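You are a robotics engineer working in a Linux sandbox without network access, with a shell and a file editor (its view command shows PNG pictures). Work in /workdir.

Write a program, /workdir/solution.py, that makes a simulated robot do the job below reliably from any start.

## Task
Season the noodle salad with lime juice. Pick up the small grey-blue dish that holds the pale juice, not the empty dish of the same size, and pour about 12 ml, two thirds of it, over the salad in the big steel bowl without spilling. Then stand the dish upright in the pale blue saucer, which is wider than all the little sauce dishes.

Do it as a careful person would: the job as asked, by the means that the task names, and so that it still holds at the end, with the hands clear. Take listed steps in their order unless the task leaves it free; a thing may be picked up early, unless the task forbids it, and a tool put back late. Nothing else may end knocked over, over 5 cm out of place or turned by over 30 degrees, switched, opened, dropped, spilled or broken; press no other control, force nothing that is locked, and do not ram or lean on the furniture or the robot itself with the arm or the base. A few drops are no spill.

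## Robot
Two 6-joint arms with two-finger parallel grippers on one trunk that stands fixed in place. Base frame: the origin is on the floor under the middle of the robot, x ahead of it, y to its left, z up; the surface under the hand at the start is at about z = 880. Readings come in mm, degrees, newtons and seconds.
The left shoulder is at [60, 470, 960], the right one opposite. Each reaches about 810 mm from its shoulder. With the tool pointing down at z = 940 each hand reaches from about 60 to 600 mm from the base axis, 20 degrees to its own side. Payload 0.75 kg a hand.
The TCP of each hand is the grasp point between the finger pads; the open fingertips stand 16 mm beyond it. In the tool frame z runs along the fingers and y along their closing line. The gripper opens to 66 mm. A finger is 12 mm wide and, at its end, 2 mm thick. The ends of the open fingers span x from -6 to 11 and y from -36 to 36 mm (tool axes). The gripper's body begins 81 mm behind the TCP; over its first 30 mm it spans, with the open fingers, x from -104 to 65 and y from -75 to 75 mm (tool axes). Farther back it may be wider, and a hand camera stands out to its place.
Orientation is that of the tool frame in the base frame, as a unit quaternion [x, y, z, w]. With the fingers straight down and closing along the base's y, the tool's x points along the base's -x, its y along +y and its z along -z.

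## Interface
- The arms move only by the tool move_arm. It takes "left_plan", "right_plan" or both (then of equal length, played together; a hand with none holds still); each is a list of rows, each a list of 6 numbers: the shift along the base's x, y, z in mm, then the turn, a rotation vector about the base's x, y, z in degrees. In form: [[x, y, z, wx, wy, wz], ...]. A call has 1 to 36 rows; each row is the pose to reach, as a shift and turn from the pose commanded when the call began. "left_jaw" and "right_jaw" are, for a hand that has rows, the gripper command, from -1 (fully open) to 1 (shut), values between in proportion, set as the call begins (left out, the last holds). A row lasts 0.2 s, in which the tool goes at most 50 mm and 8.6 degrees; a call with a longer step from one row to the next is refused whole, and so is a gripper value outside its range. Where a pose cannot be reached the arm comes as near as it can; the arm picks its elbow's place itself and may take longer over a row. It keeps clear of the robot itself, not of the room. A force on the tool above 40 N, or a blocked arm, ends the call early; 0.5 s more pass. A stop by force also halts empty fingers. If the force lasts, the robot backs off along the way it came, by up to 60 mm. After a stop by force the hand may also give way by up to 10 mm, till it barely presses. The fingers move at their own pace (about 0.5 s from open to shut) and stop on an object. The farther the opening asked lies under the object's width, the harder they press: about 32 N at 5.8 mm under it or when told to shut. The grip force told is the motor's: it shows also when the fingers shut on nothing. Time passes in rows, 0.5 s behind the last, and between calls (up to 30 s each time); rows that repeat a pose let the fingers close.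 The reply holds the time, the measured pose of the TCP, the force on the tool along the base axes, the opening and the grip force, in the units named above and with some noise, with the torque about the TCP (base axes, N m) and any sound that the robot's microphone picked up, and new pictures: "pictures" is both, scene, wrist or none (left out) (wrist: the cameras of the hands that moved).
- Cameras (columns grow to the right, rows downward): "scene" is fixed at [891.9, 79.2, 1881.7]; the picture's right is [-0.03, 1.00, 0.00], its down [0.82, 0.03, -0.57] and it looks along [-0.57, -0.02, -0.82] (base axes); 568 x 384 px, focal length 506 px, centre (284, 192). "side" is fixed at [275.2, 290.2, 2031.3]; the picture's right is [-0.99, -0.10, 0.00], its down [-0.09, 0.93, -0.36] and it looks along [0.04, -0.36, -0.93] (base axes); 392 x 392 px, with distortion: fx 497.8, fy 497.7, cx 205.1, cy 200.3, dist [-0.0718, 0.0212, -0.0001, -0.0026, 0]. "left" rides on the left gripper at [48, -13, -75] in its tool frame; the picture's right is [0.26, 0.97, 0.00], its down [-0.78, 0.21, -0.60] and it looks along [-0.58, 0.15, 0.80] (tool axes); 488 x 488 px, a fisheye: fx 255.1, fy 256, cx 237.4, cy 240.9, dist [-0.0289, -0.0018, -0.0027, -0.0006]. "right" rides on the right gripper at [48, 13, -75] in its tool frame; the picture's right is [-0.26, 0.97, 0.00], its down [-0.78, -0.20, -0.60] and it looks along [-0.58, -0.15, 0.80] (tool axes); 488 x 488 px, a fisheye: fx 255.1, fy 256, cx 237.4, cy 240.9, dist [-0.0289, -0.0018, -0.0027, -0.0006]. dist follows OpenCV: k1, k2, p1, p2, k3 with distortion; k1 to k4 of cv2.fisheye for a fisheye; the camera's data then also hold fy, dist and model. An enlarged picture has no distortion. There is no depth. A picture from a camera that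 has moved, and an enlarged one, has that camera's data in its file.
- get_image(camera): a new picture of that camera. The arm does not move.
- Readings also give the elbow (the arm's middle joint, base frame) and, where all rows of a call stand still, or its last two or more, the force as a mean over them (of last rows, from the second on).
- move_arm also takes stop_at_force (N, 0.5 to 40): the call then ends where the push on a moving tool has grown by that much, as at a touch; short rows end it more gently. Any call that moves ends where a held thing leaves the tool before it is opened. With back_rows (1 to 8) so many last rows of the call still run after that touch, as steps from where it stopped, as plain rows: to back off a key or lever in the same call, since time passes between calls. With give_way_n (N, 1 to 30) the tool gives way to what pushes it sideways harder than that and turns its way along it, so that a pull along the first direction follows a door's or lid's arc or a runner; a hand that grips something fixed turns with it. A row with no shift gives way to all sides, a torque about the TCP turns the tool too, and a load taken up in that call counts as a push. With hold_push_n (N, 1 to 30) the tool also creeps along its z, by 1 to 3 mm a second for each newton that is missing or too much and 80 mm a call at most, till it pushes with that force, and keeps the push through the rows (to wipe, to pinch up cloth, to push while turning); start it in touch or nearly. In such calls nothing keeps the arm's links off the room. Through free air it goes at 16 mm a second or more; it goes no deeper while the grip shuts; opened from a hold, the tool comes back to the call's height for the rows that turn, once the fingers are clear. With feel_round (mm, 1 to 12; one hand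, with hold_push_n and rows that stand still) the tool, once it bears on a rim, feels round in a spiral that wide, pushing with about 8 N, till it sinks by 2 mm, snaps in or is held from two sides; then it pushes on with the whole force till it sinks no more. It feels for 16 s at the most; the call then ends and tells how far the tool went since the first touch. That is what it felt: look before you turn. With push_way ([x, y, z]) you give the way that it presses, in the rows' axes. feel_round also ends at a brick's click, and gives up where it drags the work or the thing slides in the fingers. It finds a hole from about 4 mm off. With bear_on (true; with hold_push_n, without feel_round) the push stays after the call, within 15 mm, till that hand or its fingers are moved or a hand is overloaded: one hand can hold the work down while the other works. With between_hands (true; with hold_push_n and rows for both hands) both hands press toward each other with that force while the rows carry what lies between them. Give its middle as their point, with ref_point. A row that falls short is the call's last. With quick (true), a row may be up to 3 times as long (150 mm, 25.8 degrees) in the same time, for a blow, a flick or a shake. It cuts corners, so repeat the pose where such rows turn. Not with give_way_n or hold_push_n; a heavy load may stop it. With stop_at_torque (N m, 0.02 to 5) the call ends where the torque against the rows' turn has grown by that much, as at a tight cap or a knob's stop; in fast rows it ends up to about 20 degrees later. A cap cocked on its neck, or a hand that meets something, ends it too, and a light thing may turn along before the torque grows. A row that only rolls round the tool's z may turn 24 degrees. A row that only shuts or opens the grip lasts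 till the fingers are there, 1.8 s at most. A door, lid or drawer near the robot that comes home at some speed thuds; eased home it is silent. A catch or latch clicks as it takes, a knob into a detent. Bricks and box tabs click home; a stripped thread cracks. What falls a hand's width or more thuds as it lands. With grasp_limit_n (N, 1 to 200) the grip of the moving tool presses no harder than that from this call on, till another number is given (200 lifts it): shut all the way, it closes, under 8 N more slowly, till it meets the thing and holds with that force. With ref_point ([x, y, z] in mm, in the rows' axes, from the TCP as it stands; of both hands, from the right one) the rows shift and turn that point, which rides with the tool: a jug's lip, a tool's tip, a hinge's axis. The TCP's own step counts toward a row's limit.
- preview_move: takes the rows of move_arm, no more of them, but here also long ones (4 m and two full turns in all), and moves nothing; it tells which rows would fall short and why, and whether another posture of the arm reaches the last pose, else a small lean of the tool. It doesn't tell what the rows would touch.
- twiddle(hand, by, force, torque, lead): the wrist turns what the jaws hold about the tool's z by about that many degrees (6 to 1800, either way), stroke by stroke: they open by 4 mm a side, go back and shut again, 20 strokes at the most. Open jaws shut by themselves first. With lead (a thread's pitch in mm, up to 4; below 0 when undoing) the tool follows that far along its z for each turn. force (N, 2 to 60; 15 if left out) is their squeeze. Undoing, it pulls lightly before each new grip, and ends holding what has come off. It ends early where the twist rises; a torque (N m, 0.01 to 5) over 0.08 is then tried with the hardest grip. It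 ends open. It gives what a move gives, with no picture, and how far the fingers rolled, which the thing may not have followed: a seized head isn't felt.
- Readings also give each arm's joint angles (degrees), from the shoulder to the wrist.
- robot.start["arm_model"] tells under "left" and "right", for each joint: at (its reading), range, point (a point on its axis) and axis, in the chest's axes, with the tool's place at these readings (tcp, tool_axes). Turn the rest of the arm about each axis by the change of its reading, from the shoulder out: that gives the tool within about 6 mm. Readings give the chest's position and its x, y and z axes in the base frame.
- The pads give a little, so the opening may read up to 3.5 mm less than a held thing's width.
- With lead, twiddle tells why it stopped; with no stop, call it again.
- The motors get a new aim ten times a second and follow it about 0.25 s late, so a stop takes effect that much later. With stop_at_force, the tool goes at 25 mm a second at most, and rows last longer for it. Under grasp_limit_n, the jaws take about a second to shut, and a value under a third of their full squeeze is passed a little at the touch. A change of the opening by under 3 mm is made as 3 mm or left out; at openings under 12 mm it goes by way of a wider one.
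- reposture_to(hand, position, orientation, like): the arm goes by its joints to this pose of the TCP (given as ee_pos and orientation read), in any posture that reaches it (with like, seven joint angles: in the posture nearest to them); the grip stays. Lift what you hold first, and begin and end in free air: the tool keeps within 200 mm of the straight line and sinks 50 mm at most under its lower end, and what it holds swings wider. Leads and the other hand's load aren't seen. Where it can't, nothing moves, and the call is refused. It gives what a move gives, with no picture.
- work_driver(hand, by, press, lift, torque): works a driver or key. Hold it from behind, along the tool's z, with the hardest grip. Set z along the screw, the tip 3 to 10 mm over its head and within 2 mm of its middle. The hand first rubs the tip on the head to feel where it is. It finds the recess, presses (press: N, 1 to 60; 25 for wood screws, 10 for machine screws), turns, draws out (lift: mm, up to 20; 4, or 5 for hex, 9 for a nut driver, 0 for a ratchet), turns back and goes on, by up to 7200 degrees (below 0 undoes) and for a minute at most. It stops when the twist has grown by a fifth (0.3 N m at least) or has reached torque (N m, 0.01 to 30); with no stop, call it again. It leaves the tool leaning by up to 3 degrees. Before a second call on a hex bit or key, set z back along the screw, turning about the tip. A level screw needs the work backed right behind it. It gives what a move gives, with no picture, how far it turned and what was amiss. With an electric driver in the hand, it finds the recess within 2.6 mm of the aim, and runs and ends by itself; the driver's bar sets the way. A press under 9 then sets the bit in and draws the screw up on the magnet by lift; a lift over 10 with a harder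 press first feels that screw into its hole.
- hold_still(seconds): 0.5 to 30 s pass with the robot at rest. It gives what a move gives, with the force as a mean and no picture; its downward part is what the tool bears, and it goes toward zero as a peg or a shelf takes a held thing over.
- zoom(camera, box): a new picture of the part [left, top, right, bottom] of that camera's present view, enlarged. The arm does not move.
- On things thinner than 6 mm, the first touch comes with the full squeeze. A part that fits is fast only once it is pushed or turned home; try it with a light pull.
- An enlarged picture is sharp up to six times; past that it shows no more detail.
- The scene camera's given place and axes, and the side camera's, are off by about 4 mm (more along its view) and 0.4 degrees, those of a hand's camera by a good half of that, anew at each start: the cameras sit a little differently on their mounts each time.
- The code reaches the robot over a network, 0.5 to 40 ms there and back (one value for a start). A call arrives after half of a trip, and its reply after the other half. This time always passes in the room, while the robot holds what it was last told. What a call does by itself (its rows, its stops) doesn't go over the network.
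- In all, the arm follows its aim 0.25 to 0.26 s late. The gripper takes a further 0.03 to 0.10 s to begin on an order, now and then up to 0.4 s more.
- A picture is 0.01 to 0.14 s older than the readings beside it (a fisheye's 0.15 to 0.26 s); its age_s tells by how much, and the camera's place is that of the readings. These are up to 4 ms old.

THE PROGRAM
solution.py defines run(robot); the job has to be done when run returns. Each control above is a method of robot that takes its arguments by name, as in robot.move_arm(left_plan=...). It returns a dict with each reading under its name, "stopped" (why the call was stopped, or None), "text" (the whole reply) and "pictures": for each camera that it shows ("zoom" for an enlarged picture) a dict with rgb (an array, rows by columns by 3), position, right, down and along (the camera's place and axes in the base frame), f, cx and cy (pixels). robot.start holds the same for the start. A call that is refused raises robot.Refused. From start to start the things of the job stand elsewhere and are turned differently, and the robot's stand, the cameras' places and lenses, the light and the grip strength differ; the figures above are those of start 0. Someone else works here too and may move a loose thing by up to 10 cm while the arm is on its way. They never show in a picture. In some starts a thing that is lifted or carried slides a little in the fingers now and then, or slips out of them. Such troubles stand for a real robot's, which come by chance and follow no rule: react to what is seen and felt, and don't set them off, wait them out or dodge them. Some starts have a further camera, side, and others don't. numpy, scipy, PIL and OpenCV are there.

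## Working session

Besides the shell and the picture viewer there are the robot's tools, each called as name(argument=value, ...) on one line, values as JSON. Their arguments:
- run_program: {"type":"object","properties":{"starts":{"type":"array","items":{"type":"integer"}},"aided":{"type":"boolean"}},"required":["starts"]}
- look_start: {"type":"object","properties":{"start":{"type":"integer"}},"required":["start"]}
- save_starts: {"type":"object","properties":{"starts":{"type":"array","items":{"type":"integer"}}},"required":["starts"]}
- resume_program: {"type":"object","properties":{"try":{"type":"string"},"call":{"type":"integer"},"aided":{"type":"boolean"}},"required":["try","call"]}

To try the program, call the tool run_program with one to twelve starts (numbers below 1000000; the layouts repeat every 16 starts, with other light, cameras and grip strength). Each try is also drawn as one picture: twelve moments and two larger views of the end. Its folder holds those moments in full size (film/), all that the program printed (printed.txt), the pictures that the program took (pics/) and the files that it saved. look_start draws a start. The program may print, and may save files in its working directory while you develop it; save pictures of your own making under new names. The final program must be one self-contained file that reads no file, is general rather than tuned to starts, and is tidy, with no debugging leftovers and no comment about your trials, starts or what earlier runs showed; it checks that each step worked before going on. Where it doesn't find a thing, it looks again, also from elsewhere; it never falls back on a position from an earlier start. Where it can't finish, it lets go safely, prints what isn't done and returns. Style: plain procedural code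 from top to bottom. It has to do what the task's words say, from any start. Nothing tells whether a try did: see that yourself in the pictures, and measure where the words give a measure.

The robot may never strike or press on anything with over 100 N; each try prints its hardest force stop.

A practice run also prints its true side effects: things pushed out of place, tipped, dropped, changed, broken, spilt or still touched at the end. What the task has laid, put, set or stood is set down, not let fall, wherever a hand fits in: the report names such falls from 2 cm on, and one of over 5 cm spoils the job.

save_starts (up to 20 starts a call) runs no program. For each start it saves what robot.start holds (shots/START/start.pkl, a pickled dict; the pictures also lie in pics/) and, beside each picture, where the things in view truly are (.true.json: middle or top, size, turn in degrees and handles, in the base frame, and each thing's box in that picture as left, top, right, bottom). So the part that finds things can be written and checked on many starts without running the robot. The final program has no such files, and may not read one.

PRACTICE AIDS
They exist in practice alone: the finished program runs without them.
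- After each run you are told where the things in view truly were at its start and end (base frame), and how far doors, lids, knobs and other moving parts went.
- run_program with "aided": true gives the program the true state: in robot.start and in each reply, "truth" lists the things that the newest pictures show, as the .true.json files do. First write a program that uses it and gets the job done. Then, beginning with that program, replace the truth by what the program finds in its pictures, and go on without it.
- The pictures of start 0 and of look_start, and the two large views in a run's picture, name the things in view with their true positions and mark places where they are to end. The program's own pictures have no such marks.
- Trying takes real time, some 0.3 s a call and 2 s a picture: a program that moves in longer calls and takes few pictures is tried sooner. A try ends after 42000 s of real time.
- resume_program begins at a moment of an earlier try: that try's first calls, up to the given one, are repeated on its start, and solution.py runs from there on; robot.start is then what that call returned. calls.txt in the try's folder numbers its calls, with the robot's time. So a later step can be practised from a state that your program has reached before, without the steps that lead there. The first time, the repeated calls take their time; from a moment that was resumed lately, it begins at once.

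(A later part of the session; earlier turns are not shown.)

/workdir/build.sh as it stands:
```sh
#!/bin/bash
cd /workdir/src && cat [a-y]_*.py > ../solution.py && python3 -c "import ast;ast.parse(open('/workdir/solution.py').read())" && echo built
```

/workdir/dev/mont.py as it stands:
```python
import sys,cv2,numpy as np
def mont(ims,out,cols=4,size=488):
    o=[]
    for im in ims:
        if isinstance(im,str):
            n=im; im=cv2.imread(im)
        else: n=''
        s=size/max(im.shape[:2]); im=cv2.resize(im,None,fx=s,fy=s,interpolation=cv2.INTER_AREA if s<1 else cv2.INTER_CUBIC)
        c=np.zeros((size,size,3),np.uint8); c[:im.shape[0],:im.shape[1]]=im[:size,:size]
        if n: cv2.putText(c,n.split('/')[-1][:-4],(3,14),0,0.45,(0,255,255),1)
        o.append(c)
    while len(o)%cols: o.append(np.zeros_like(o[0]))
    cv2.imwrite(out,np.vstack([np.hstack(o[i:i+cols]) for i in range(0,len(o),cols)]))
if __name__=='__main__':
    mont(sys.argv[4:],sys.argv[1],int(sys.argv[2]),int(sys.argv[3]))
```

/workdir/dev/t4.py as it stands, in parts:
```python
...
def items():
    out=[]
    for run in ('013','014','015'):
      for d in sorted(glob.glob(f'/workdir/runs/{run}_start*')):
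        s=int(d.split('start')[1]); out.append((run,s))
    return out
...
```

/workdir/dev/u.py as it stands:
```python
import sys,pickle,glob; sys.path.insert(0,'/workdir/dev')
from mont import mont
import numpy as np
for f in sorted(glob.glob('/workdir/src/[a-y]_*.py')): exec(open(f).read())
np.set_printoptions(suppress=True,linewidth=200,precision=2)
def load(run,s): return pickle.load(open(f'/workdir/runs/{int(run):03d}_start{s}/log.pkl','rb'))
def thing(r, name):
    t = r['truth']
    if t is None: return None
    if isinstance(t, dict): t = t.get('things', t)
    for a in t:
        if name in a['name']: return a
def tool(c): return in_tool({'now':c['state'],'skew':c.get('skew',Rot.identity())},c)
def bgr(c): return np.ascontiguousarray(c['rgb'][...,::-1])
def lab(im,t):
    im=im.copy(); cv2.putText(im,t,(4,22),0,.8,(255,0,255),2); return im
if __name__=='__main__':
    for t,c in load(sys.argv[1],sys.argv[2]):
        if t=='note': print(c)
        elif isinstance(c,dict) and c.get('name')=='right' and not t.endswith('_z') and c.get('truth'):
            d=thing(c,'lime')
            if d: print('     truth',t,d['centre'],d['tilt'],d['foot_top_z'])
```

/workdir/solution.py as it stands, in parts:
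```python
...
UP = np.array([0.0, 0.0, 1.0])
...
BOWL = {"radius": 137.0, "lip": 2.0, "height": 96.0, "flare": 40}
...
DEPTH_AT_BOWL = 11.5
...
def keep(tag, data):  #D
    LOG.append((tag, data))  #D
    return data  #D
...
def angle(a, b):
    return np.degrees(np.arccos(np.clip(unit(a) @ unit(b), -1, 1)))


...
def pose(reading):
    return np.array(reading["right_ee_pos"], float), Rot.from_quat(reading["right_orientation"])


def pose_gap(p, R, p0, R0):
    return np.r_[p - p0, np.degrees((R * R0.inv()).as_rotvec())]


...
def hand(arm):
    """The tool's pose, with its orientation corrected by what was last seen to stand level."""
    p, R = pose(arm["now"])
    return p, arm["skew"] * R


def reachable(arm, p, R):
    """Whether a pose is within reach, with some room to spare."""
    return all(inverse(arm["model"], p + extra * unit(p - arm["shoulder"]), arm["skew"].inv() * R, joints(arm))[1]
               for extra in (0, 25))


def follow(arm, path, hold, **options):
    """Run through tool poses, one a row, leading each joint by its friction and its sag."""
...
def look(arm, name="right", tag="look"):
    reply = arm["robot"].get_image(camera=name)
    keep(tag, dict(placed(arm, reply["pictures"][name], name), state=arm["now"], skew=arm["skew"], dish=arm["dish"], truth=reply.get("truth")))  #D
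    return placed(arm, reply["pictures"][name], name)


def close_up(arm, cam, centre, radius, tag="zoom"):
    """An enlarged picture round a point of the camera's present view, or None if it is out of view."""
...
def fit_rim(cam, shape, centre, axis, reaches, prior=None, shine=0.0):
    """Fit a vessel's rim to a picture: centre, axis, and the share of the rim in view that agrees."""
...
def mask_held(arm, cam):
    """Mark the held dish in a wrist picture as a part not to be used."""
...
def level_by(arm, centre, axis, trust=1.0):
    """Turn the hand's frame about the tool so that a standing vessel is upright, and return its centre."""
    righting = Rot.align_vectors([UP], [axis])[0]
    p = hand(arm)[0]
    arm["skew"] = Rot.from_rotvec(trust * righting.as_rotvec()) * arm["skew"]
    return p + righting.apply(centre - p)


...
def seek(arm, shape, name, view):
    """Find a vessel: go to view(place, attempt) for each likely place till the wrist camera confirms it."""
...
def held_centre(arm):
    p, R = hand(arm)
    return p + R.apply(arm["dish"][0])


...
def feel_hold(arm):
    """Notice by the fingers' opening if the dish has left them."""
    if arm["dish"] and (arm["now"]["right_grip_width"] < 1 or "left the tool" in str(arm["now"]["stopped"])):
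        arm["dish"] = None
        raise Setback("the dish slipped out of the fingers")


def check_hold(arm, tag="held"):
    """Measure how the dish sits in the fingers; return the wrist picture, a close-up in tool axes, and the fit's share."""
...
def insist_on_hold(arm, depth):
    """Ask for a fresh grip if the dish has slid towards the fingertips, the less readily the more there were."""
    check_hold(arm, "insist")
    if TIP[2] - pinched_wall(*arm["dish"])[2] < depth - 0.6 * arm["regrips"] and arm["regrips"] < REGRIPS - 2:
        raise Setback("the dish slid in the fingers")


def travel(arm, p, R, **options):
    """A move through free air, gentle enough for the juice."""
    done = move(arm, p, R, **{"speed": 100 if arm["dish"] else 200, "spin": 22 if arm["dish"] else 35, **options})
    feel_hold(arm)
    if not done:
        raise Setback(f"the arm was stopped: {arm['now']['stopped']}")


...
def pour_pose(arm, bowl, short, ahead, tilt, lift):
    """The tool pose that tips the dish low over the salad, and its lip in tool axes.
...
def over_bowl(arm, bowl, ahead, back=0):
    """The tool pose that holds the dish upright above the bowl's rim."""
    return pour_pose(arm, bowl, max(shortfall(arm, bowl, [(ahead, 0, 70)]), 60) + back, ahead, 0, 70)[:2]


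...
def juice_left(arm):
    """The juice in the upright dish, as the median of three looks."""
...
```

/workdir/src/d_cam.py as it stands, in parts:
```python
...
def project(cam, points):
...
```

View /workdir/dev/m.png

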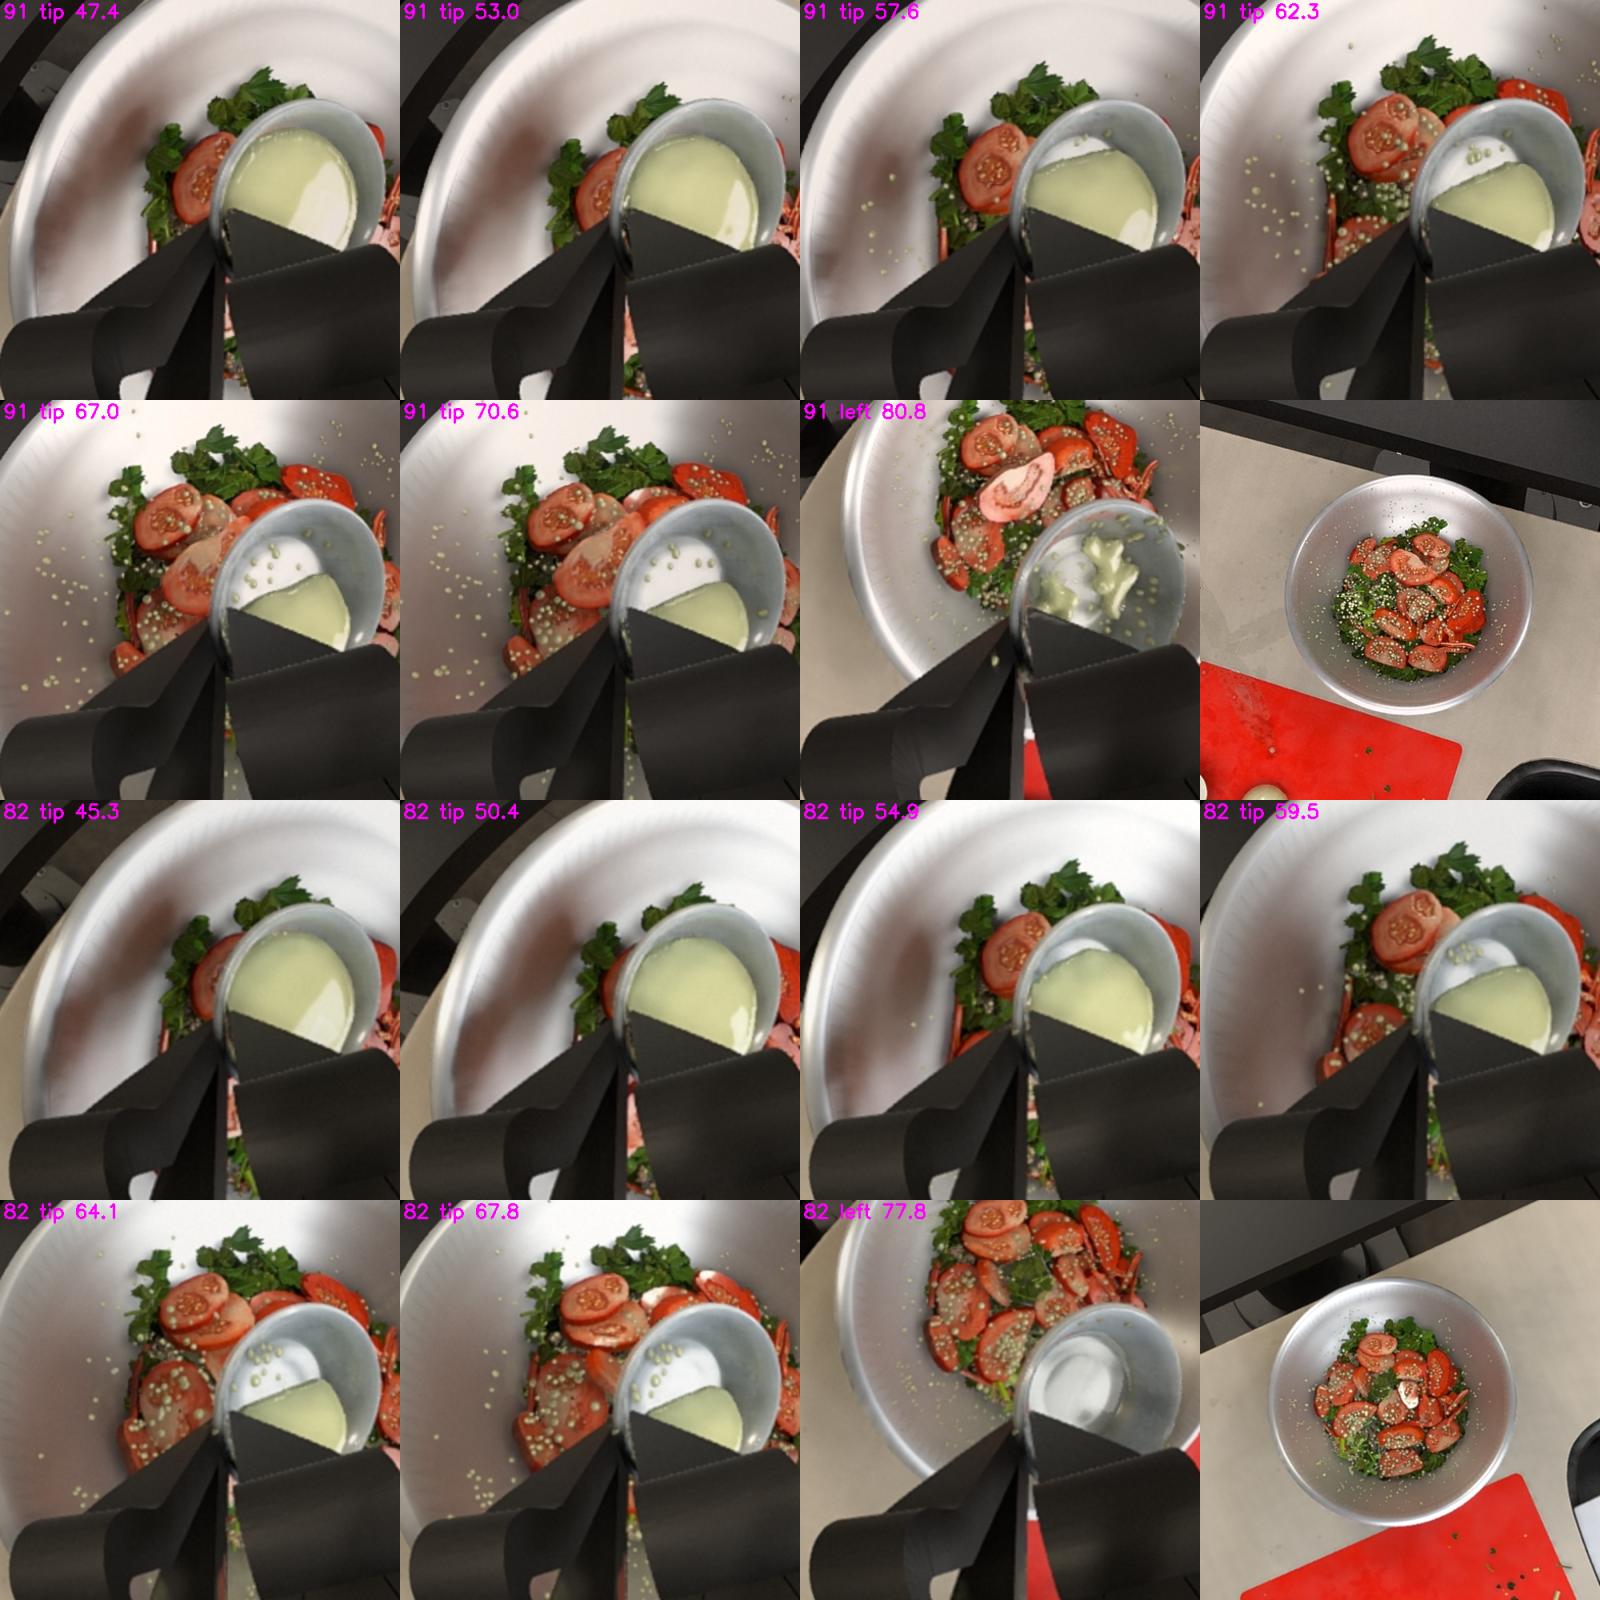

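```bash
cd /workdir/dev; for r in 13 14 15 16 17 18; do echo run $r; python3 y2.py $r | cut -c1-150; done; cat ../src/z_x5.py | head -60; cat ../src/z_x7.py; python3 - <<'E'
import pickle,numpy as np
P=pickle.load(open('salad2.pkl','rb'))
print(len(P),sum(len(v) for v in P.values()))
import collections
print(collections.Counter(k[0] for k in P for _ in P[k]))
E
```

```text
run 13
2 n6 mean 25 [42 27 27 24 21] other ['19illi', '9illi', '6erbs'] top 36.9 LEFT [6.7 6.8 6.7] of 21.1
5 n5 mean 17 [31 23 16  7  6] other ['18erbs', '13pork', '12erbs'] top 37.1 LEFT [4.9 0.  0.3] of 21.1
8 n7 mean 13 [27 26 12 11  8] other ['9pork', '7erbs', '6illi'] top 37.0 LEFT [6.3 6.2 6.3] of 21.3
11 the dish slid in the fingers n6 mean 11 [23 13 10  6  6] other ['28illi', '12illi', '2pork'] top 36.4 LEFT [1.  0.9 2.5] of 21.3
run 14
16 variant fast n12 mean 8 [28 18 10  8  7] other ['42illi', '14illi', '11pork'] top 35.9 LEFT [0.3 5.2 1.4] of 21.1
19 variant slow n14 mean 8 [29 23 21 14  7] other ['18erbs', '17illi', '14erbs'] top 35.7 LEFT [6.1 6.3 6.3] of 21.3
20 variant drizzle n12 mean 5 [13  9  7  6  6] other ['56illi', '24illi', '21illi'] top 36.4 LEFT [0.  1.4 4. ] of 21.3
22 variant centre n12 mean 15 [26 22 21 19 19] other ['89illi', '30illi', '29illi'] top 34.4 LEFT [11.3 11.3 11.3] of 21.1
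32 variant fast n12 mean 8 [17 17  8  8  8] other ['36pork', '21illi', '18pork'] top 36.1 LEFT [7.1 6.5 6.5] of 21.1
35 variant slow n15 mean 7 [15 13 11  9  8] other ['36illi', '23illi', '22illi'] top 34.4 LEFT [1. 0. 0.] of 21.3
36 variant drizzle n15 mean 2 [8 7 4 2 1] other ['39illi', '12pork', '8illi'] top 36.5 LEFT [6.2 6.2 5.9] of 21.3
38 variant centre n16 mean 8 [32 24 15 13 10] other ['26illi', '26illi', '25illi'] top 36.4 LEFT [6.7 6.9 7.1] of 21.5
run 15
17 n0 mean 0 [] other [] top 0
20 n6 mean 10 [15 14 13 11  4] other ['26erbs', '12illi', '4pork'] top 32.9 LEFT [7.7 7.7 7.8] of 21.3 at 1.0
21 n6 mean 15 [31 19 16 13  7] other ['27erbs', '9pork', '7illi'] top 33.4 LEFT [8.2 7.6 8.3] of 21.3 at 2.0
23 n6 mean 3 [4 3 3 3 2] other ['6illi', '4erbs', '4pork'] top 33.1 LEFT [8.1 7.9 8.1] of 20.9 at 0.9
24 n6 mean 6 [10  8  7  5  5] other ['11pork', '8erbs', '7illi'] top 35.8 LEFT [11.1 11.  10.8] of 21.3 at 0.8 LEFT [7.7 7.7 7.7] of 21.3 at 0.1
25 n6 mean 7 [11  9  9  7  3] other ['10illi', '8erbs', '6pork'] top 32.7 LEFT [7.9 7.9 7.7] of 21.3 at 0.9
26 n5 mean 28 [33 32 27 27 20] other ['21erbs', '13illi', '11erbs'] top 33.3 LEFT [8.2 8.2 8.2] of 21.3 at 0.7
29 the dish is no longer where it was seen n6 mean 7 [13 12  9  4  3] other ['34erbs', '20erbs', '8illi'] top 35.5 LEFT [6.5 6.  5.9] of 21.1 at 0.8
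30 n6 mean 10 [18 17  8  7  6] other ['12erbs', '8illi', '7erbs'] top 32.3 LEFT [8.6 8.6 8.5] of 21.3 at 1.0
31 n6 mean 10 [19 12 11  9  4] other ['30erbs', '10pork', '8illi'] top 33.8 LEFT [8.6 8.6 8.6] of 21.1 at 0.4
35 the dish slipped out of the fingers n6 mean 10 [24 14  8  5  3] other ['15erbs', '8illi', '4erbs'] top 32.8 LEFT [9.  9.5 9.4] of 21.3 at 0.8
44 n6 mean 15 [32 18 18 11  4] other ['28erbs', '12illi', '8erbs'] top 33.3 LEFT [7.1 7.1 7.2] of 21.3 at 1.0
run 16
11 the dish slid in the fingers n6 mean 10 [25  8  7  6  6] other ['9erbs', '8illi', '3erbs'] top 32.9 LEFT [8.  8.7 8. ] of 21.3 at 1.1
17 n6 mean 12 [25 14 10  8  6] other ['23erbs', '8illi', '4pork'] top 32.6 LEFT [7.9 7.9 7.9] of 21.3 at 1.6
27 n7 mean 10 [14 13 12 12  6] other ['14erbs', '12erbs', '11illi'] top 33.1 LEFT [7.5 7.5 7.4] of 21.3 at 1.5
29 n6 mean 9 [13 12 12  7  6] other ['13erbs', '11pork', '7illi'] top 32.9 LEFT [7.9 7.7 7.9] of 20.9 at 1.0
33 n5 mean 5 [7 5 4 4 4] other ['23pork', '21pork', '8illi'] top 33.4 LEFT [9.3 9.1 9.1] of 21.3 at 0.7
35 n6 mean 10 [20 11  8  7  7] other ['16erbs', '9pork', '7illi'] top 32.8 LEFT [6.7 6.8 6.8] of 21.3 at 0.7
45 n6 mean 9 [22 10  8  6  5] other ['53erbs', '33erbs', '9illi'] top 33.6 LEFT [7.6 7.4 7.4] of 21.3 at 0.2
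51 n6 mean 5 [14  5  4  3  2] other ['7illi', '7erbs', '5erbs'] top 32.9 LEFT [9.  8.9 9. ] of 21.3 at 0.4
run 17
52 shoved 137.0 [271.   1. 976.] shoved 31.8 [ 274. -409.  906.] late shove 31.8 n 1 [ 287. -307.  908.] the dish is no longer where it was seen shove
54 shoved 137.0 [401. -59. 976.] shoved 31.8 [ 233. -397.  906.] late shove 31.8 n 1 [ 401. -318.  908.] the dish is no longer where it was seen shove
56 shoved 137.0 [461. 114. 976.] shoved 31.8 [ 498. -158.  906.] late shove 31.8 n 2 [380. -76. 907.] the dish is no longer where it was seen shoved 1
58 shoved 137.0 [286. 127. 976.] shoved 31.8 [265.  11. 906.] late shove 31.8 n 2 [ 252. -151.  904.] the dish is no longer where it was seen shoved 1
60 shoved 137.0 [333.  98. 976.] shoved 31.8 [ 564. -156.  906.] late shove 31.8 n 2 [ 542. -163.  911.] the dish is no longer where it was seen shove
62 shoved 137.0 [359. -16. 976.] shoved 31.8 [ 340. -190.  906.] late shove 31.8 n 2 [ 362. -186.  908.] the dish is no longer where it was seen shove
run 18
64 the dish slid in the fingers n15 mean 4 [12 10  6  5  4] other ['43illi', '35erbs', '27illi'] top 33.9 LEFT [8.3 8.3 8.4] of 21.1 at 0.6
65 n0 mean 0 [] other [] top 0
66 n8 mean 5 [9 7 7 7 6] other ['30illi', '23illi', '13pork'] top 33.3 LEFT [8.5 8.5 8.7] of 21.3 at 1.2
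68 n15 mean 5 [13 10 10  7  6] other ['16illi', '10illi', '10erbs'] top 32.4 LEFT [9.9 9.7 9.7] of 21.5 at 1.9
70 the dish slid in the fingers n15 mean 5 [9 8 6 6 5] other ['36illi', '28illi', '21illi'] top 32.7 LEFT [9.1 8.9 9.1] of 21.3 at 1.0
72 n11 mean 4 [10  7  5  3  3] other ['34illi', '18illi', '14erbs'] top 34.4 LEFT [4.2 3.3 6.8] of 20.9 at 2.9
74 n6 mean 5 [9 7 4 4 3] other ['7illi', '7pork', '4pork'] top 34.3 LEFT [7.6 7.8 7.8] of 20.9 at 1.5
76 n9 mean 9 [29 15 12  9  5] other ['27illi', '21illi', '19pork'] top 32.9 LEFT [5.3 8.1 8.1] of 21.3 at 1.0
def thing(r, name):
    return [a for a in r['truth'] if name in a['name']][0]
def survey(arm, bowl, tag):
    for off in ((-55, -50), (-55, 40), (35, 45), (40, -50)):
        p, R, lip = pour_pose(arm, bowl + np.r_[off, 0] + [20, 0, 0], 0, 0, 70)
        if reachable(arm, p, R):
            travel(arm, p, R)
            keep(tag, {'truth': arm['robot'].get_image(camera='scene')['truth']})
            keep(tag, {'truth': arm['robot'].get_image(camera='right')['truth']})
def tip2(arm, bowl, off, tilt, spin, hold, speed=40):
    off = np.r_[off, 0]
    p, R, lip = pour_pose(arm, bowl + off, 0, tilt, 0)
    travel(arm, p, R, speed=speed, spin=spin, point=lip, hold=hold)
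    cam, near, _ = check_hold(arm, "tip")
    centre, axis, share = fit_rim(mask_held(arm, cam), BOWL, bowl, UP, (6, 3, 2, 1.2))
    keep("note", f"  bowl {centre.round(1)} tilt {angle(axis, UP):.1f} q {share:.2f}")
    if share > 0.3 and angle(axis, UP) < 4 and np.linalg.norm(centre - bowl) < 15: bowl = level_by(arm, centre, axis)
    up = hand(arm)[1].inv().apply(UP)
    keep("note", f"  POUR asked {tilt:.1f} tilt {angle(arm['dish'][1], up):.1f}")
    return bowl
def job(robot, arm):
    pictures = robot.start["pictures"]
    arm["overview"] = [placed(arm, pictures[name], name) for name in ("scene", "side") if name in pictures]
    bowl = find_bowl(arm)
    calibrate_camera(arm, bowl)
    arm['spare grips'] = 0
    k = int(thing(robot.start, 'lime')['yaw'])
    v = OPT[min(OPT, key=lambda a: abs(a - k))]
    keep('note', f'  ! variant {v}')
    pick_up(arm, bowl)
    bowl = seek(arm, BOWL, "salad bowl", lambda place, attempt: over_bowl(arm, place, attempt))
    if v == 'fast': survey(arm, bowl, 'pre')
    for tilt, lift in ((0, 30), (12, 8)):
        seen, tilt = tip_dish(arm, bowl, 30, tilt, lift, 6, 3)
        bowl = bowl if seen is None else seen
    O = 30 * level(arm["shoulder"] - bowl)[:2]
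    ring = lambda a, r=32: r * np.array([np.cos(np.radians(a)), np.sin(np.radians(a))]) + [10, -5]
    plan = {'fast': [(O, 16, 3, 3), (O, 35, 9, 12)],
            'slow': [(O, 17, 3, 3)] + [(O, t, 0.7, 6) for t in range(19, 36, 2)],
            'drizzle': [(ring(240), 17, 3, 3)] + [(ring(240 + 55 * i), t, 3, 8, 20) for i, t in enumerate((21, 23.5, 26, 29, 32, 35))],
            'centre': [((15, 5), 17, 3, 3)] + [((15, 5), t, 3, 10) for t in range(20, 36, 3)]}[v]
    for step in plan:
        bowl = tip2(arm, bowl, *step)
    tip_dish(arm, bowl, 30, 0, 20, 10, 3)
    juice_left(arm)
    travel(arm, *over_bowl(arm, bowl), speed=60)
    survey(arm, bowl, 'post')
    close_up(arm, arm["overview"][-1], bowl, 220, "end_bowl")
    arm['poured'] = True
    stand_in_saucer(arm)
OPT = {140: 'fast', 57: 'slow', 131: 'drizzle', -172: 'centre'}


_pour = pour
def pour(arm):
    _pour(arm)
    bowl = arm["last seen"]["salad bowl"]
    for off in ((-35, -50), (-35, 30), (45, 30), (50, -50)):
        p, R, lip = pour_pose(arm, bowl + np.r_[off, 0] + [20, 0, 0], 0, 0, 70)
        if reachable(arm, p, R):
            travel(arm, p, R)
            keep('post', {'truth': arm['robot'].get_image(camera='scene')['truth']})
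            keep('post', {'truth': arm['robot'].get_image(camera='right')['truth']})
    check_hold(arm)
49 51
Counter({' tomato': 16, 'd herbs': 14, ' chilli': 12, 'ed pork': 6, 'th pork': 2, 'ad bowl': 1})
```

```bash
cd /workdir/dev; cat > t16.py <<'E'
from u import *
P=pickle.load(open('salad2.pkl','rb'))
L=load(19,83); st=L[0][1]
B=np.array(thing(st,'steel')['centre'])*[1,1,0]
print(thing(st,'steel')); 
for k,v in P.items():
    if 'with' in k[0] or 'th pork' in k[0] or 'bowl' in k[0]: print(k,v)
S=4.0;im=np.full((900,900,3),255,np.uint8)
# rectified start picture
import os
ims=[]
for run,s in ((19,83),(19,92)):
    L=load(run,s); c=[c for t,c in L if t=='end_bowl'][0]; B=np.array(thing(L[0][1],'steel')['centre'])*[1,1,0]
    g=(np.arange(900)-450)/S; X,Y=np.meshgrid(-g,-g,indexing='ij')
    uv=project(c,np.c_[X.ravel()+B[0],Y.ravel()+B[1],np.full(X.size,918)]).reshape(900,900,2).astype(np.float32)
    ims.append(cv2.remap(bgr(c),uv[...,0],uv[...,1],cv2.INTER_CUBIC))
for k,v in P.items():
    col={'tomato':(0,0,255),'herbs':(0,160,0),'chilli':(255,0,255),'pork':(100,100,100)}.get(k[0].split()[-1],(0,0,0))
    for p in v:
        u_,v_=int(450-p[1]*S),int(450-p[0]*S)
        if 'th pork' in k[0] or 'bowl' in k[0]: continue
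        cv2.ellipse(im,(u_,v_),(int(k[1][0]*S/2),int(k[1][1]*S/2)),0,0,360,col,2); cv2.putText(im,f'{p[2]-900:.0f}',(u_-8,v_+5),0,.5,col,1)
for r in (25,50,75,100): cv2.circle(im,(450,450),int(r*S),(200,200,200),1)
mont([im,ims[0]],'m.png',2,800)
E
python3 t16.py
```

```text
{'name': 'big steel salad bowl', 'centre': [360.0, 20.0, 929.0], 'size': [278.0, 278.0, 98.0], 'yaw': -90.0, 'tilt': 0, 'foot_top_z': [880.0, 978.0]}
('ad bowl', (278.0, 278.0, 98.0)) [array([  0,   0, 929])]
('th pork', (62.0, 63.0, 11.0)) [array([-38, -40, 892])]
('th pork', (54.0, 69.0, 11.0)) [array([ 19, -46, 892])]
```

View /workdir/dev/m.png

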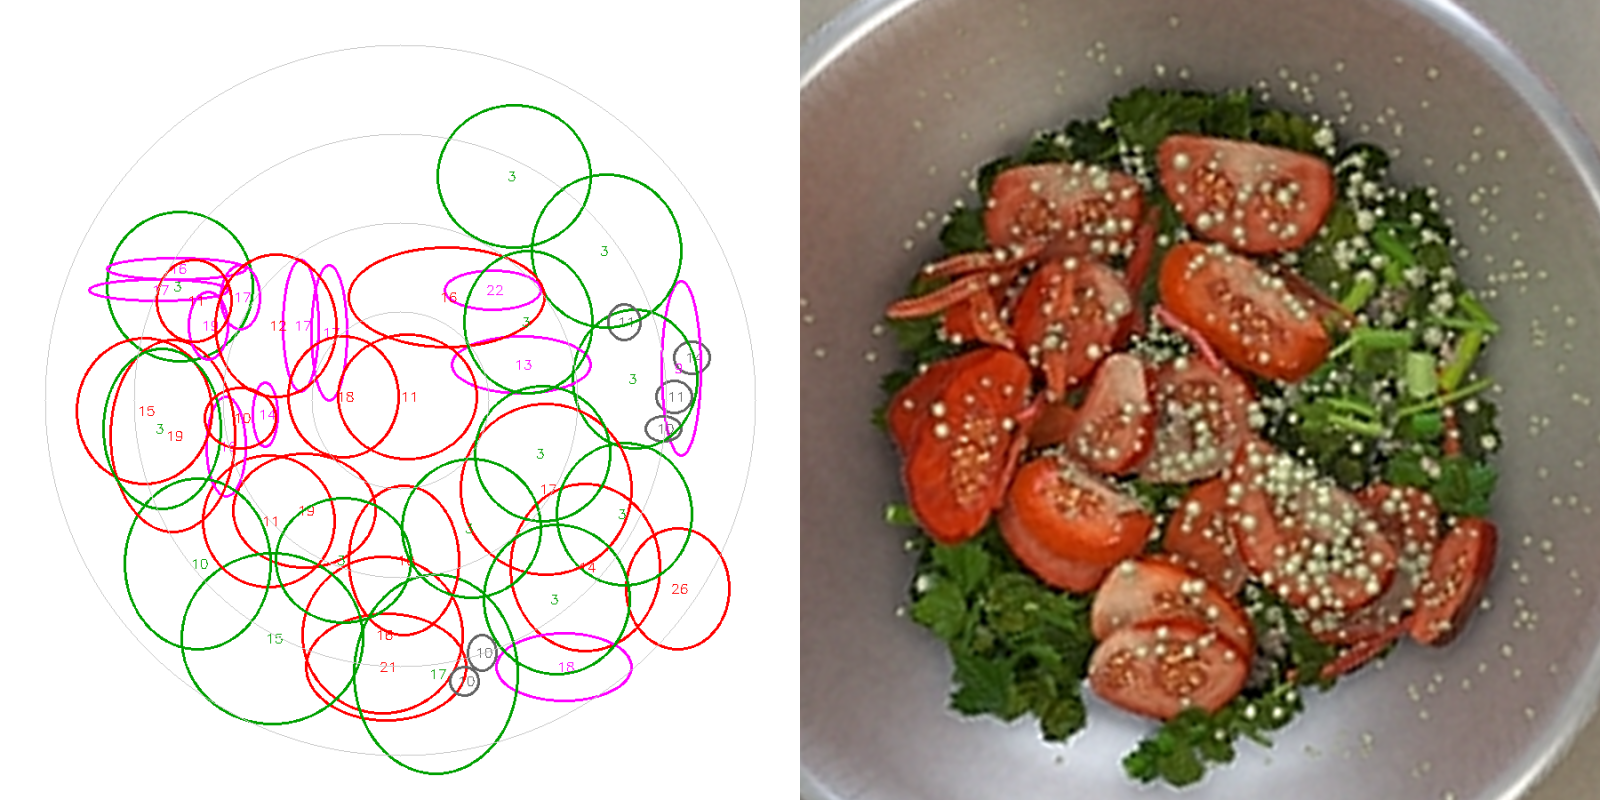

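```bash
cd /workdir; cp -r src src_old5; cat > src/z_x8.py <<'E'


RING = 48
def ring_pose(arm, bowl, least, phase, tilt, lift=0):
    short, ahead = RING * np.cos(np.radians(phase)), RING * np.sin(np.radians(phase)) - 6
    return pour_pose(arm, bowl, max(short, least), ahead, tilt, lift)

def sense(arm, bowl, tilt, lift):
    cam = mask_held(arm, check_hold(arm, "tip")[0])
    centre, axis, share = fit_rim(cam, BOWL, bowl, UP, (10, 6, 3, 2, 1.2) if lift else (6, 3, 2, 1.2))
    keep("note", f"  bowl {centre.round(1)} tilt {angle(axis, UP):.1f} q {share:.2f}")
    seen, trust = None, 0.5 if tilt else 1.0
    if share > 0.3 and angle(axis, UP) < 5.5 and np.linalg.norm(centre - bowl) < 18:
        seen = bowl + trust * (level_by(arm, centre, axis, trust) - bowl)
    keep("note", f"  POUR asked {tilt:.1f} tilt {angle(hand(arm)[1].apply(arm['dish'][1]), UP):.1f}")
    return bowl if seen is None else seen, angle(hand(arm)[1].apply(arm["dish"][1]), UP)

def leg(arm, bowl, least, ph0, ph1, t0, t1):
    path = []
    for s in np.arange(1, 21) / 20:
        e = 0.5 - 0.5 * np.cos(np.pi * s)
        k = 0.5 - 0.5 * np.cos(np.pi * min(s / 0.7, 1))
        p, R, _ = ring_pose(arm, bowl, least, ph0 + e * (ph1 - ph0), t0 + k * (t1 - t0))
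        path.append((p, arm["skew"].inv() * R))
    follow(arm, path, 1)
    r = arm["now"]
    keep("note", f"t {r['time_s']} leg {ph1} err {np.round(pose_gap(*pose(r), *path[-1]), 1)} F {r['right_ft_force']} w {r['right_grip_width']} {r['stopped'] or ''}")
    feel_hold(arm)

def pour(arm):
    top = 36
    bowl = seek(arm, BOWL, "salad bowl", lambda place, attempt: over_bowl(arm, place, -10, 10 + 35 * attempt))
    insist_on_hold(arm, DEPTH_AT_BOWL)
    least = next(s for s in range(-50, 200, 10) if all(reachable(arm, *pour_pose(arm, bowl, s, a, t, l)[:2]) for a, t, l in ((-50, 0, 25), (-50, 18, 0), (0, 30, 0), (40, 30, 0), (-50, 38, 0))))
    keep("note", f"  ! least {least}")
    ph = -90
    for tilt, lift in ((0, 25), (12, 5), (17.5, 0)):
        p, R, lip = ring_pose(arm, bowl, least, ph, tilt, lift)
        travel(arm, p, R, speed=40, spin=6 if tilt < 15 else 3, point=lip, hold=3)
        bowl, now = sense(arm, bowl, tilt, lift)
    for i in range(6):
        t1 = np.interp(i + 1, [0, 1, 6], [0, 21.5, top])
        leg(arm, bowl, least, ph, ph + 56, now, t1)
        ph += 56
        bowl, now = sense(arm, bowl, t1, 0)
    for tilt in (20, 13, 7, 0):
        p, R, lip = ring_pose(arm, bowl, least, ph, tilt, 20 - tilt / 2)
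        travel(arm, p, R, spin=6, point=lip)
        cam = look(arm, tag='r')
        for w in (0, 1.0, 1.5):
            if w: arm["now"] = arm["robot"].hold_still(seconds=w)
            close_up(arm, cam, held_centre(arm), 44, "right_z")
    travel(arm, *over_bowl(arm, bowl, 0), speed=60)
    juice_left(arm)
    arm["poured"] = True

_cal = calibrate_camera
def calibrate_camera(arm, bowl):
    close_up(arm, arm["overview"][-1], bowl, 220, "pre_bowl")
    _cal(arm, bowl)
E
./build.sh; cat src/z_x8.py >> solution.py; python3 -c "import ast;ast.parse(open('solution.py').read())"
```

```text
built
```

run_program(starts=[82,91,83,81,85,88], aided=true)

```text
start 82: the program ran to its end; ended at 146 s after 128 calls; force stops 0; side effects: none; picture: runs/020_start82/film.png
truly, at the start (base frame, mm): grey-blue dish of lime juice middle [396.0, -143.0, 893.0], turned -139.0 degrees; big steel salad bowl middle [410.0, 70.0, 929.0], turned -90.0 degrees; saucer top [605.0, -219.0, 884.0], turned -90.0 degrees; slice of tomato middle [357.0, -8.0, 926.0], turned -90.0 degrees; strip of chilli middle [335.0, 24.0, 918.0], turned -78.0 degrees; slice of tomato middle [363.0, 18.0, 914.0], turned -92.0 degrees; strip of chilli middle [419.0, -9.0, 909.0], turned -73.0 degrees; pinch of chopped herbs middle [378.0, 7.0, 903.0], turned -90.0 degrees; slice of tomato middle [385.0, 29.0, 917.0], turned -91.0 degrees; pinch of chopped herbs middle [354.0, 26.0, 903.0], turned -90.0 degrees; pinch of chopped herbs middle [416.0, 4.0, 903.0], turned -90.0 degrees; pinch of chopped herbs middle [395.0, 30.0, 903.0], turned -91.0 degrees; strip of chilli middle [420.0, 36.0, 913.0], turned -83.0 degrees; slice of tomato middle [335.0, 74.0, 921.0],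 turned -80.0 degrees; pinch of chopped herbs middle [333.0, 60.0, 917.0], turned -88.0 degrees; pinch of chopped herbs middle [374.0, 50.0, 903.0], turned -90.0 degrees
truly, at the end (base frame, mm): grey-blue dish of lime juice middle [601.0, -224.0, 898.0], turned 157.0 degrees; big steel salad bowl middle [410.0, 70.0, 929.0], turned -90.0 degrees; saucer top [606.0, -219.0, 884.0], turned -90.0 degrees; pale blue saucer middle [606.0, -219.0, 891.0], turned -90.0 degrees; strip of chilli middle [733.0, -218.0, 896.0], turned -88.0 degrees; half onion middle [684.0, -115.0, 895.0], turned -90.0 degrees; lilac dish of chilli strips middle [734.0, -227.0, 890.0], turned -90.0 degrees; strip of chilli middle [740.0, -220.0, 895.0], turned -89.0 degrees; strip of chilli middle [757.0, -233.0, 901.0], turned -90.0 degrees; strip of chilli middle [757.0, -237.0, 899.0], turned -91.0 degrees; strip of chilli middle [419.0, -8.0, 911.0], turned -69.0 degrees; half onion middle [676.0, -24.0, 895.0], turned -90.0 degrees; pinch of chopped herbs middle [452.0, 11.0, 903.0], turned -91.0 degrees; pinch of chopped herbs middle [415.0, 4.0, 903.0], turned -91.0 degrees; red cutting mat middle [680.0, -14.0, 881.0], turned -92.0 degrees; slice of tomato middle [359.0, -7.0, 924.0], turned -87.0 degrees

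start 91: the program ran to its end; ended at 278 s after 230 calls; force stops 0; side effects: chilli strip was pushed out of place; chilli strip was pushed out of place; herbs was pushed out of place; herbs was pushed out of place; chilli strip was pushed out of place; chilli strip was pushed out of place; picture: runs/020_start91/film.png
truly, at the start (base frame, mm): grey-blue dish of lime juice middle [482.0, -290.0, 893.0], turned 88.0 degrees; big steel salad bowl middle [410.0, 20.0, 929.0], turned -90.0 degrees; saucer top [605.0, -269.0, 884.0], turned -90.0 degrees; slice of tomato middle [357.0, -58.0, 926.0], turned -90.0 degrees; crumb of minced pork middle [422.0, -62.0, 914.0], turned -87.0 degrees; strip of chilli middle [335.0, -26.0, 918.0], turned -78.0 degrees; slice of tomato middle [363.0, -32.0, 914.0], turned -92.0 degrees; strip of chilli middle [419.0, -59.0, 909.0], turned -73.0 degrees; pinch of chopped herbs middle [378.0, -43.0, 903.0], turned -90.0 degrees; slice of tomato middle [385.0, -21.0, 917.0], turned -91.0 degrees; pinch of chopped herbs middle [416.0, -46.0, 903.0], turned -90.0 degrees; pinch of chopped herbs middle [354.0, -24.0, 903.0], turned -90.0 degrees; pinch of chopped herbs middle [395.0, -20.0, 903.0], turned -91.0 degrees; strip of chilli middle [420.0, -14.0, 913.0], turned -83.0 degrees; pinch of chopped herbs middle [452.0, -38.0, 903.0], turned -90.0 degrees; slice of tomato middle [335.0, 24.0, 921.0], turned -80.0 degrees
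truly, at the end (base frame, mm): grey-blue dish of lime juice middle [618.0, -272.0, 898.0], turned 6.0 degrees; big steel salad bowl middle [410.0, 20.0, 929.0], turned -90.0 degrees; saucer top [606.0, -269.0, 884.0], turned -90.0 degrees; pale blue saucer middle [606.0, -270.0, 891.0], turned -90.0 degrees; strip of chilli middle [733.0, -268.0, 896.0], turned -88.0 degrees; lilac dish of chilli strips middle [734.0, -278.0, 890.0], turned -90.0 degrees; strip of chilli middle [740.0, -271.0, 895.0], turned -89.0 degrees; strip of chilli middle [757.0, -287.0, 899.0], turned -91.0 degrees; strip of chilli middle [757.0, -283.0, 901.0], turned -90.0 degrees; half onion middle [684.0, -165.0, 895.0], turned -90.0 degrees; steel spoon middle [834.0, -240.0, 926.0], turned -117.0 degrees; dish of roasted peanuts middle [876.0, -315.0, 892.0], turned -90.0 degrees; half onion middle [676.0, -74.0, 895.0], turned -90.0 degrees; crumb of minced pork middle [418.0, -64.0, 911.0], turned 43.0 degrees; pinch of chopped herbs middle [453.0, -46.0, 913.0], turned -111.0 degrees; blue-rimmed bowl of dressing middle [851.0, -201.0, 908.0], turned -90.0 degrees
Not done: standing the dish in the saucer, as the dish of lime juice was not found.

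start 83: the program ran to its end; ended at 147 s after 128 calls; force stops 0; side effects: none; picture: runs/020_start83/film.png
truly, at the start (base frame, mm): grey-blue dish of lime juice middle [419.0, -222.0, 893.0], turned 57.0 degrees; big steel salad bowl middle [360.0, 20.0, 929.0], turned -90.0 degrees; saucer top [555.0, -269.0, 884.0], turned -90.0 degrees; slice of tomato middle [307.0, -58.0, 926.0], turned -90.0 degrees; strip of chilli middle [369.0, -59.0, 909.0], turned -73.0 degrees; slice of tomato middle [313.0, -32.0, 914.0], turned -92.0 degrees; strip of chilli middle [285.0, -26.0, 918.0], turned -78.0 degrees; pinch of chopped herbs middle [328.0, -43.0, 903.0], turned -90.0 degrees; pinch of chopped herbs middle [366.0, -46.0, 903.0], turned -90.0 degrees; slice of tomato middle [335.0, -21.0, 917.0], turned -91.0 degrees; pinch of chopped herbs middle [304.0, -24.0, 903.0], turned -90.0 degrees; pinch of chopped herbs middle [345.0, -20.0, 903.0], turned -91.0 degrees; pinch of chopped herbs middle [402.0, -38.0, 903.0], turned -90.0 degrees; strip of chilli middle [370.0, -14.0, 913.0], turned -83.0 degrees; pale blue saucer middle [555.0, -269.0, 891.0], turned -90.0 degrees; crumb of minced pork middle [289.0, -3.0, 910.0], turned -89.0 degrees
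truly, at the end (base frame, mm): grey-blue dish of lime juice middle [554.0, -270.0, 898.0], turned -16.0 degrees; big steel salad bowl middle [360.0, 20.0, 929.0], turned -90.0 degrees; saucer top [555.0, -269.0, 884.0], turned -90.0 degrees; pale blue saucer middle [555.0, -269.0, 891.0], turned -90.0 degrees; half onion middle [634.0, -165.0, 895.0], turned -90.0 degrees; strip of chilli middle [683.0, -268.0, 896.0], turned -88.0 degrees; lilac dish of chilli strips middle [684.0, -278.0, 890.0], turned -90.0 degrees; strip of chilli middle [690.0, -271.0, 895.0], turned -89.0 degrees; strip of chilli middle [707.0, -283.0, 901.0], turned -90.0 degrees; strip of chilli middle [707.0, -287.0, 899.0], turned -91.0 degrees; pinch of chopped herbs middle [413.0, -37.0, 913.0], turned 76.0 degrees; strip of chilli middle [371.0, -53.0, 913.0], turned -87.0 degrees; strip of chilli middle [364.0, -58.0, 910.0], turned 14.0 degrees; half onion middle [626.0, -74.0, 895.0], turned -90.0 degrees; pinch of chopped herbs middle [366.0, -48.0, 903.0], turned -92.0 degrees; pinch of chopped herbs middle [398.0, -28.0, 903.0], turned -87.0 degrees

start 81: the program ran to its end; ended at 169 s after 146 calls; force stops 0; side effects: chilli strip was pushed out of place; chilli strip was pushed out of place; tomato slice was pushed out of place; herbs was pushed out of place; chilli strip was pushed out of place; picture: runs/020_start81/film.png
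truly, at the start (base frame, mm): grey-blue dish of lime juice middle [329.0, -220.0, 893.0], turned -17.0 degrees; big steel salad bowl middle [360.0, 170.0, 929.0], turned -90.0 degrees; saucer top [555.0, -119.0, 884.0], turned -90.0 degrees; slice of tomato middle [357.0, 242.0, 915.0], turned -88.0 degrees; slice of tomato middle [350.0, 234.0, 919.0], turned -88.0 degrees; strip of chilli middle [391.0, 238.0, 917.0], turned -85.0 degrees; pinch of chopped herbs middle [352.0, 237.0, 903.0], turned -90.0 degrees; strip of chilli middle [347.0, 219.0, 916.0], turned -74.0 degrees; strip of chilli middle [397.0, 233.0, 916.0], turned -82.0 degrees; pinch of chopped herbs middle [314.0, 227.0, 910.0], turned -89.0 degrees; strip of chilli middle [381.0, 224.0, 919.0], turned -81.0 degrees; slice of tomato middle [388.0, 228.0, 911.0], turned -93.0 degrees; slice of tomato middle [355.0, 215.0, 910.0], turned -90.0 degrees; strip of chilli middle [389.0, 215.0, 917.0], turned -97.0 degrees; pinch of chopped herbs middle [392.0, 232.0, 903.0], turned -90.0 degrees; strip of chilli middle [356.0, 208.0, 914.0], turned -92.0 degrees
truly, at the end (base frame, mm): grey-blue dish of lime juice middle [552.0, -123.0, 898.0], turned -64.0 degrees; big steel salad bowl middle [351.0, 175.0, 929.0], turned -81.0 degrees; saucer top [552.0, -122.0, 884.0], turned -91.0 degrees; pale blue saucer middle [552.0, -122.0, 891.0], turned -91.0 degrees; strip of chilli middle [683.0, -118.0, 896.0], turned -88.0 degrees; lilac dish of chilli strips middle [684.0, -128.0, 890.0], turned -90.0 degrees; half onion middle [634.0, -15.0, 895.0], turned -90.0 degrees; strip of chilli middle [690.0, -121.0, 895.0], turned -89.0 degrees; strip of chilli middle [707.0, -133.0, 901.0],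 turned -90.0 degrees; strip of chilli middle [707.0, -137.0, 899.0], turned -91.0 degrees; half onion middle [626.0, 76.0, 895.0], turned -90.0 degrees; crumb of minced pork middle [375.0, 99.0, 911.0], turned -98.0 degrees; top drawer middle [439.0, -15.0, 764.0], slid to 0.0 (shut 0.0, open 475.0); red cutting mat middle [630.0, 86.0, 881.0], turned -92.0 degrees; strip of chilli middle [372.0, 104.0, 912.0], turned -4.0 degrees; crumb of minced pork middle [396.0, 120.0, 912.0], turned 81.0 degrees
truly, parts that move: top drawer slides from 0 (shut) to 475 (open) mm: 0 at the start, 0 to 0 on the way, 0 at the end

start 85: the program ran to its end; ended at 156 s after 128 calls; force stops 0; side effects: none; picture: runs/020_start85/film.png
truly, at the start (base frame, mm): grey-blue dish of lime juice middle [335.0, -281.0, 893.0], turned -12.0 degrees; big steel salad bowl middle [360.0, 20.0, 929.0], turned -90.0 degrees; saucer top [555.0, -269.0, 884.0], turned -90.0 degrees; pale blue saucer middle [555.0, -269.0, 891.0], turned -90.0 degrees; slice of tomato middle [307.0, -58.0, 926.0], turned -90.0 degrees; crumb of minced pork middle [372.0, -62.0, 914.0], turned -87.0 degrees; crumb of minced pork middle [361.0, -57.0, 911.0], turned -86.0 degrees; strip of chilli middle [369.0, -59.0, 909.0], turned -73.0 degrees; crumb of minced pork middle [352.0, -54.0, 910.0], turned -90.0 degrees; crumb of minced pork middle [382.0, -43.0, 911.0], turned -90.0 degrees; pinch of chopped herbs middle [366.0, -46.0, 903.0], turned -90.0 degrees; slice of tomato middle [313.0, -32.0, 914.0], turned -92.0 degrees; pinch of chopped herbs middle [328.0, -43.0, 903.0], turned -90.0 degrees
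truly, at the end (base frame, mm): grey-blue dish of lime juice middle [561.0, -269.0, 898.0], turned -77.0 degrees; big steel salad bowl middle [360.0, 20.0, 929.0], turned -90.0 degrees; saucer top [555.0, -269.0, 884.0], turned -90.0 degrees; pale blue saucer middle [555.0, -269.0, 891.0], turned -90.0 degrees; half onion middle [634.0, -165.0, 895.0], turned -90.0 degrees; strip of chilli middle [683.0, -268.0, 896.0], turned -88.0 degrees; lilac dish of chilli strips middle [684.0, -277.0, 890.0], turned -90.0 degrees; strip of chilli middle [690.0, -270.0, 895.0], turned -89.0 degrees; strip of chilli middle [707.0, -283.0, 901.0], turned -90.0 degrees; strip of chilli middle [707.0, -287.0, 899.0], turned -91.0 degrees; strip of chilli middle [367.0, -59.0, 909.0], turned -72.0 degrees; crumb of minced pork middle [367.0, -55.0, 910.0], turned -91.0 degrees; half onion middle [626.0, -74.0, 895.0], turned -90.0 degrees; crumb of minced pork middle [359.0, -56.0, 910.0], turned -118.0 degrees; crumb of minced pork middle [386.0, -40.0, 911.0], turned -89.0 degrees; top drawer middle [439.0, -165.0, 764.0], slid to 0.0 (shut 0.0, open 475.0)
truly, parts that move: top drawer slides from 0 (shut) to 475 (open) mm: 0 at the start, 0 to 0 on the way, 0 at the end

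start 88: the program ran to its end; ended at 147 s after 128 calls; force stops 0; side effects: none; picture: runs/020_start88/film.png
truly, at the start (base frame, mm): grey-blue dish of lime juice middle [394.0, -148.0, 893.0], turned 19.0 degrees; big steel salad bowl middle [360.0, 70.0, 929.0], turned -90.0 degrees; saucer top [555.0, -219.0, 884.0], turned -90.0 degrees; slice of tomato middle [307.0, -8.0, 926.0], turned -90.0 degrees; crumb of minced pork middle [372.0, -12.0, 914.0], turned -87.0 degrees; strip of chilli middle [369.0, -9.0, 909.0], turned -73.0 degrees; slice of tomato middle [313.0, 18.0, 914.0], turned -92.0 degrees; strip of chilli middle [285.0, 24.0, 918.0], turned -78.0 degrees; pinch of chopped herbs middle [328.0, 7.0, 903.0], turned -90.0 degrees; pinch of chopped herbs middle [366.0, 4.0, 903.0], turned -90.0 degrees; slice of tomato middle [335.0, 29.0, 917.0], turned -91.0 degrees; pinch of chopped herbs middle [304.0, 26.0, 903.0], turned -90.0 degrees; strip of chilli middle [370.0, 36.0, 913.0], turned -83.0 degrees; pinch of chopped herbs middle [345.0, 30.0, 903.0], turned -91.0 degrees; pinch of chopped herbs middle [402.0, 12.0, 903.0], turned -90.0 degrees; crumb of minced pork middle [289.0, 47.0, 910.0], turned -89.0 degrees
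truly, at the end (base frame, mm): grey-blue dish of lime juice middle [555.0, -221.0, 898.0], turned -50.0 degrees; big steel salad bowl middle [360.0, 70.0, 929.0], turned -90.0 degrees; saucer top [554.0, -220.0, 884.0], turned -90.0 degrees; pale blue saucer middle [554.0, -220.0, 891.0], turned -90.0 degrees; strip of chilli middle [683.0, -218.0, 896.0], turned -88.0 degrees; lilac dish of chilli strips middle [684.0, -227.0, 890.0], turned -90.0 degrees; strip of chilli middle [690.0, -220.0, 895.0], turned -89.0 degrees; half onion middle [634.0, -115.0, 895.0], turned -90.0 degrees; strip of chilli middle [707.0, -233.0, 901.0], turned -90.0 degrees; strip of chilli middle [707.0, -237.0, 899.0], turned -91.0 degrees; half onion middle [626.0, -24.0, 895.0], turned -90.0 degrees; crumb of minced pork middle [371.0, -12.0, 912.0], turned -90.0 degrees; pinch of chopped herbs middle [397.0, 8.0, 907.0], turned 118.0 degrees; strip of chilli middle [361.0, -7.0, 909.0], turned -83.0 degrees; top drawer middle [439.0, -115.0, 764.0], slid to 0.0 (shut 0.0, open 475.0); red cutting mat middle [630.0, -14.0, 881.0], turned -92.0 degrees
truly, parts that move: top drawer slides from 0 (shut) to 475 (open) mm: 0 at the start, 0 to 0 on the way, 0 at the end
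```

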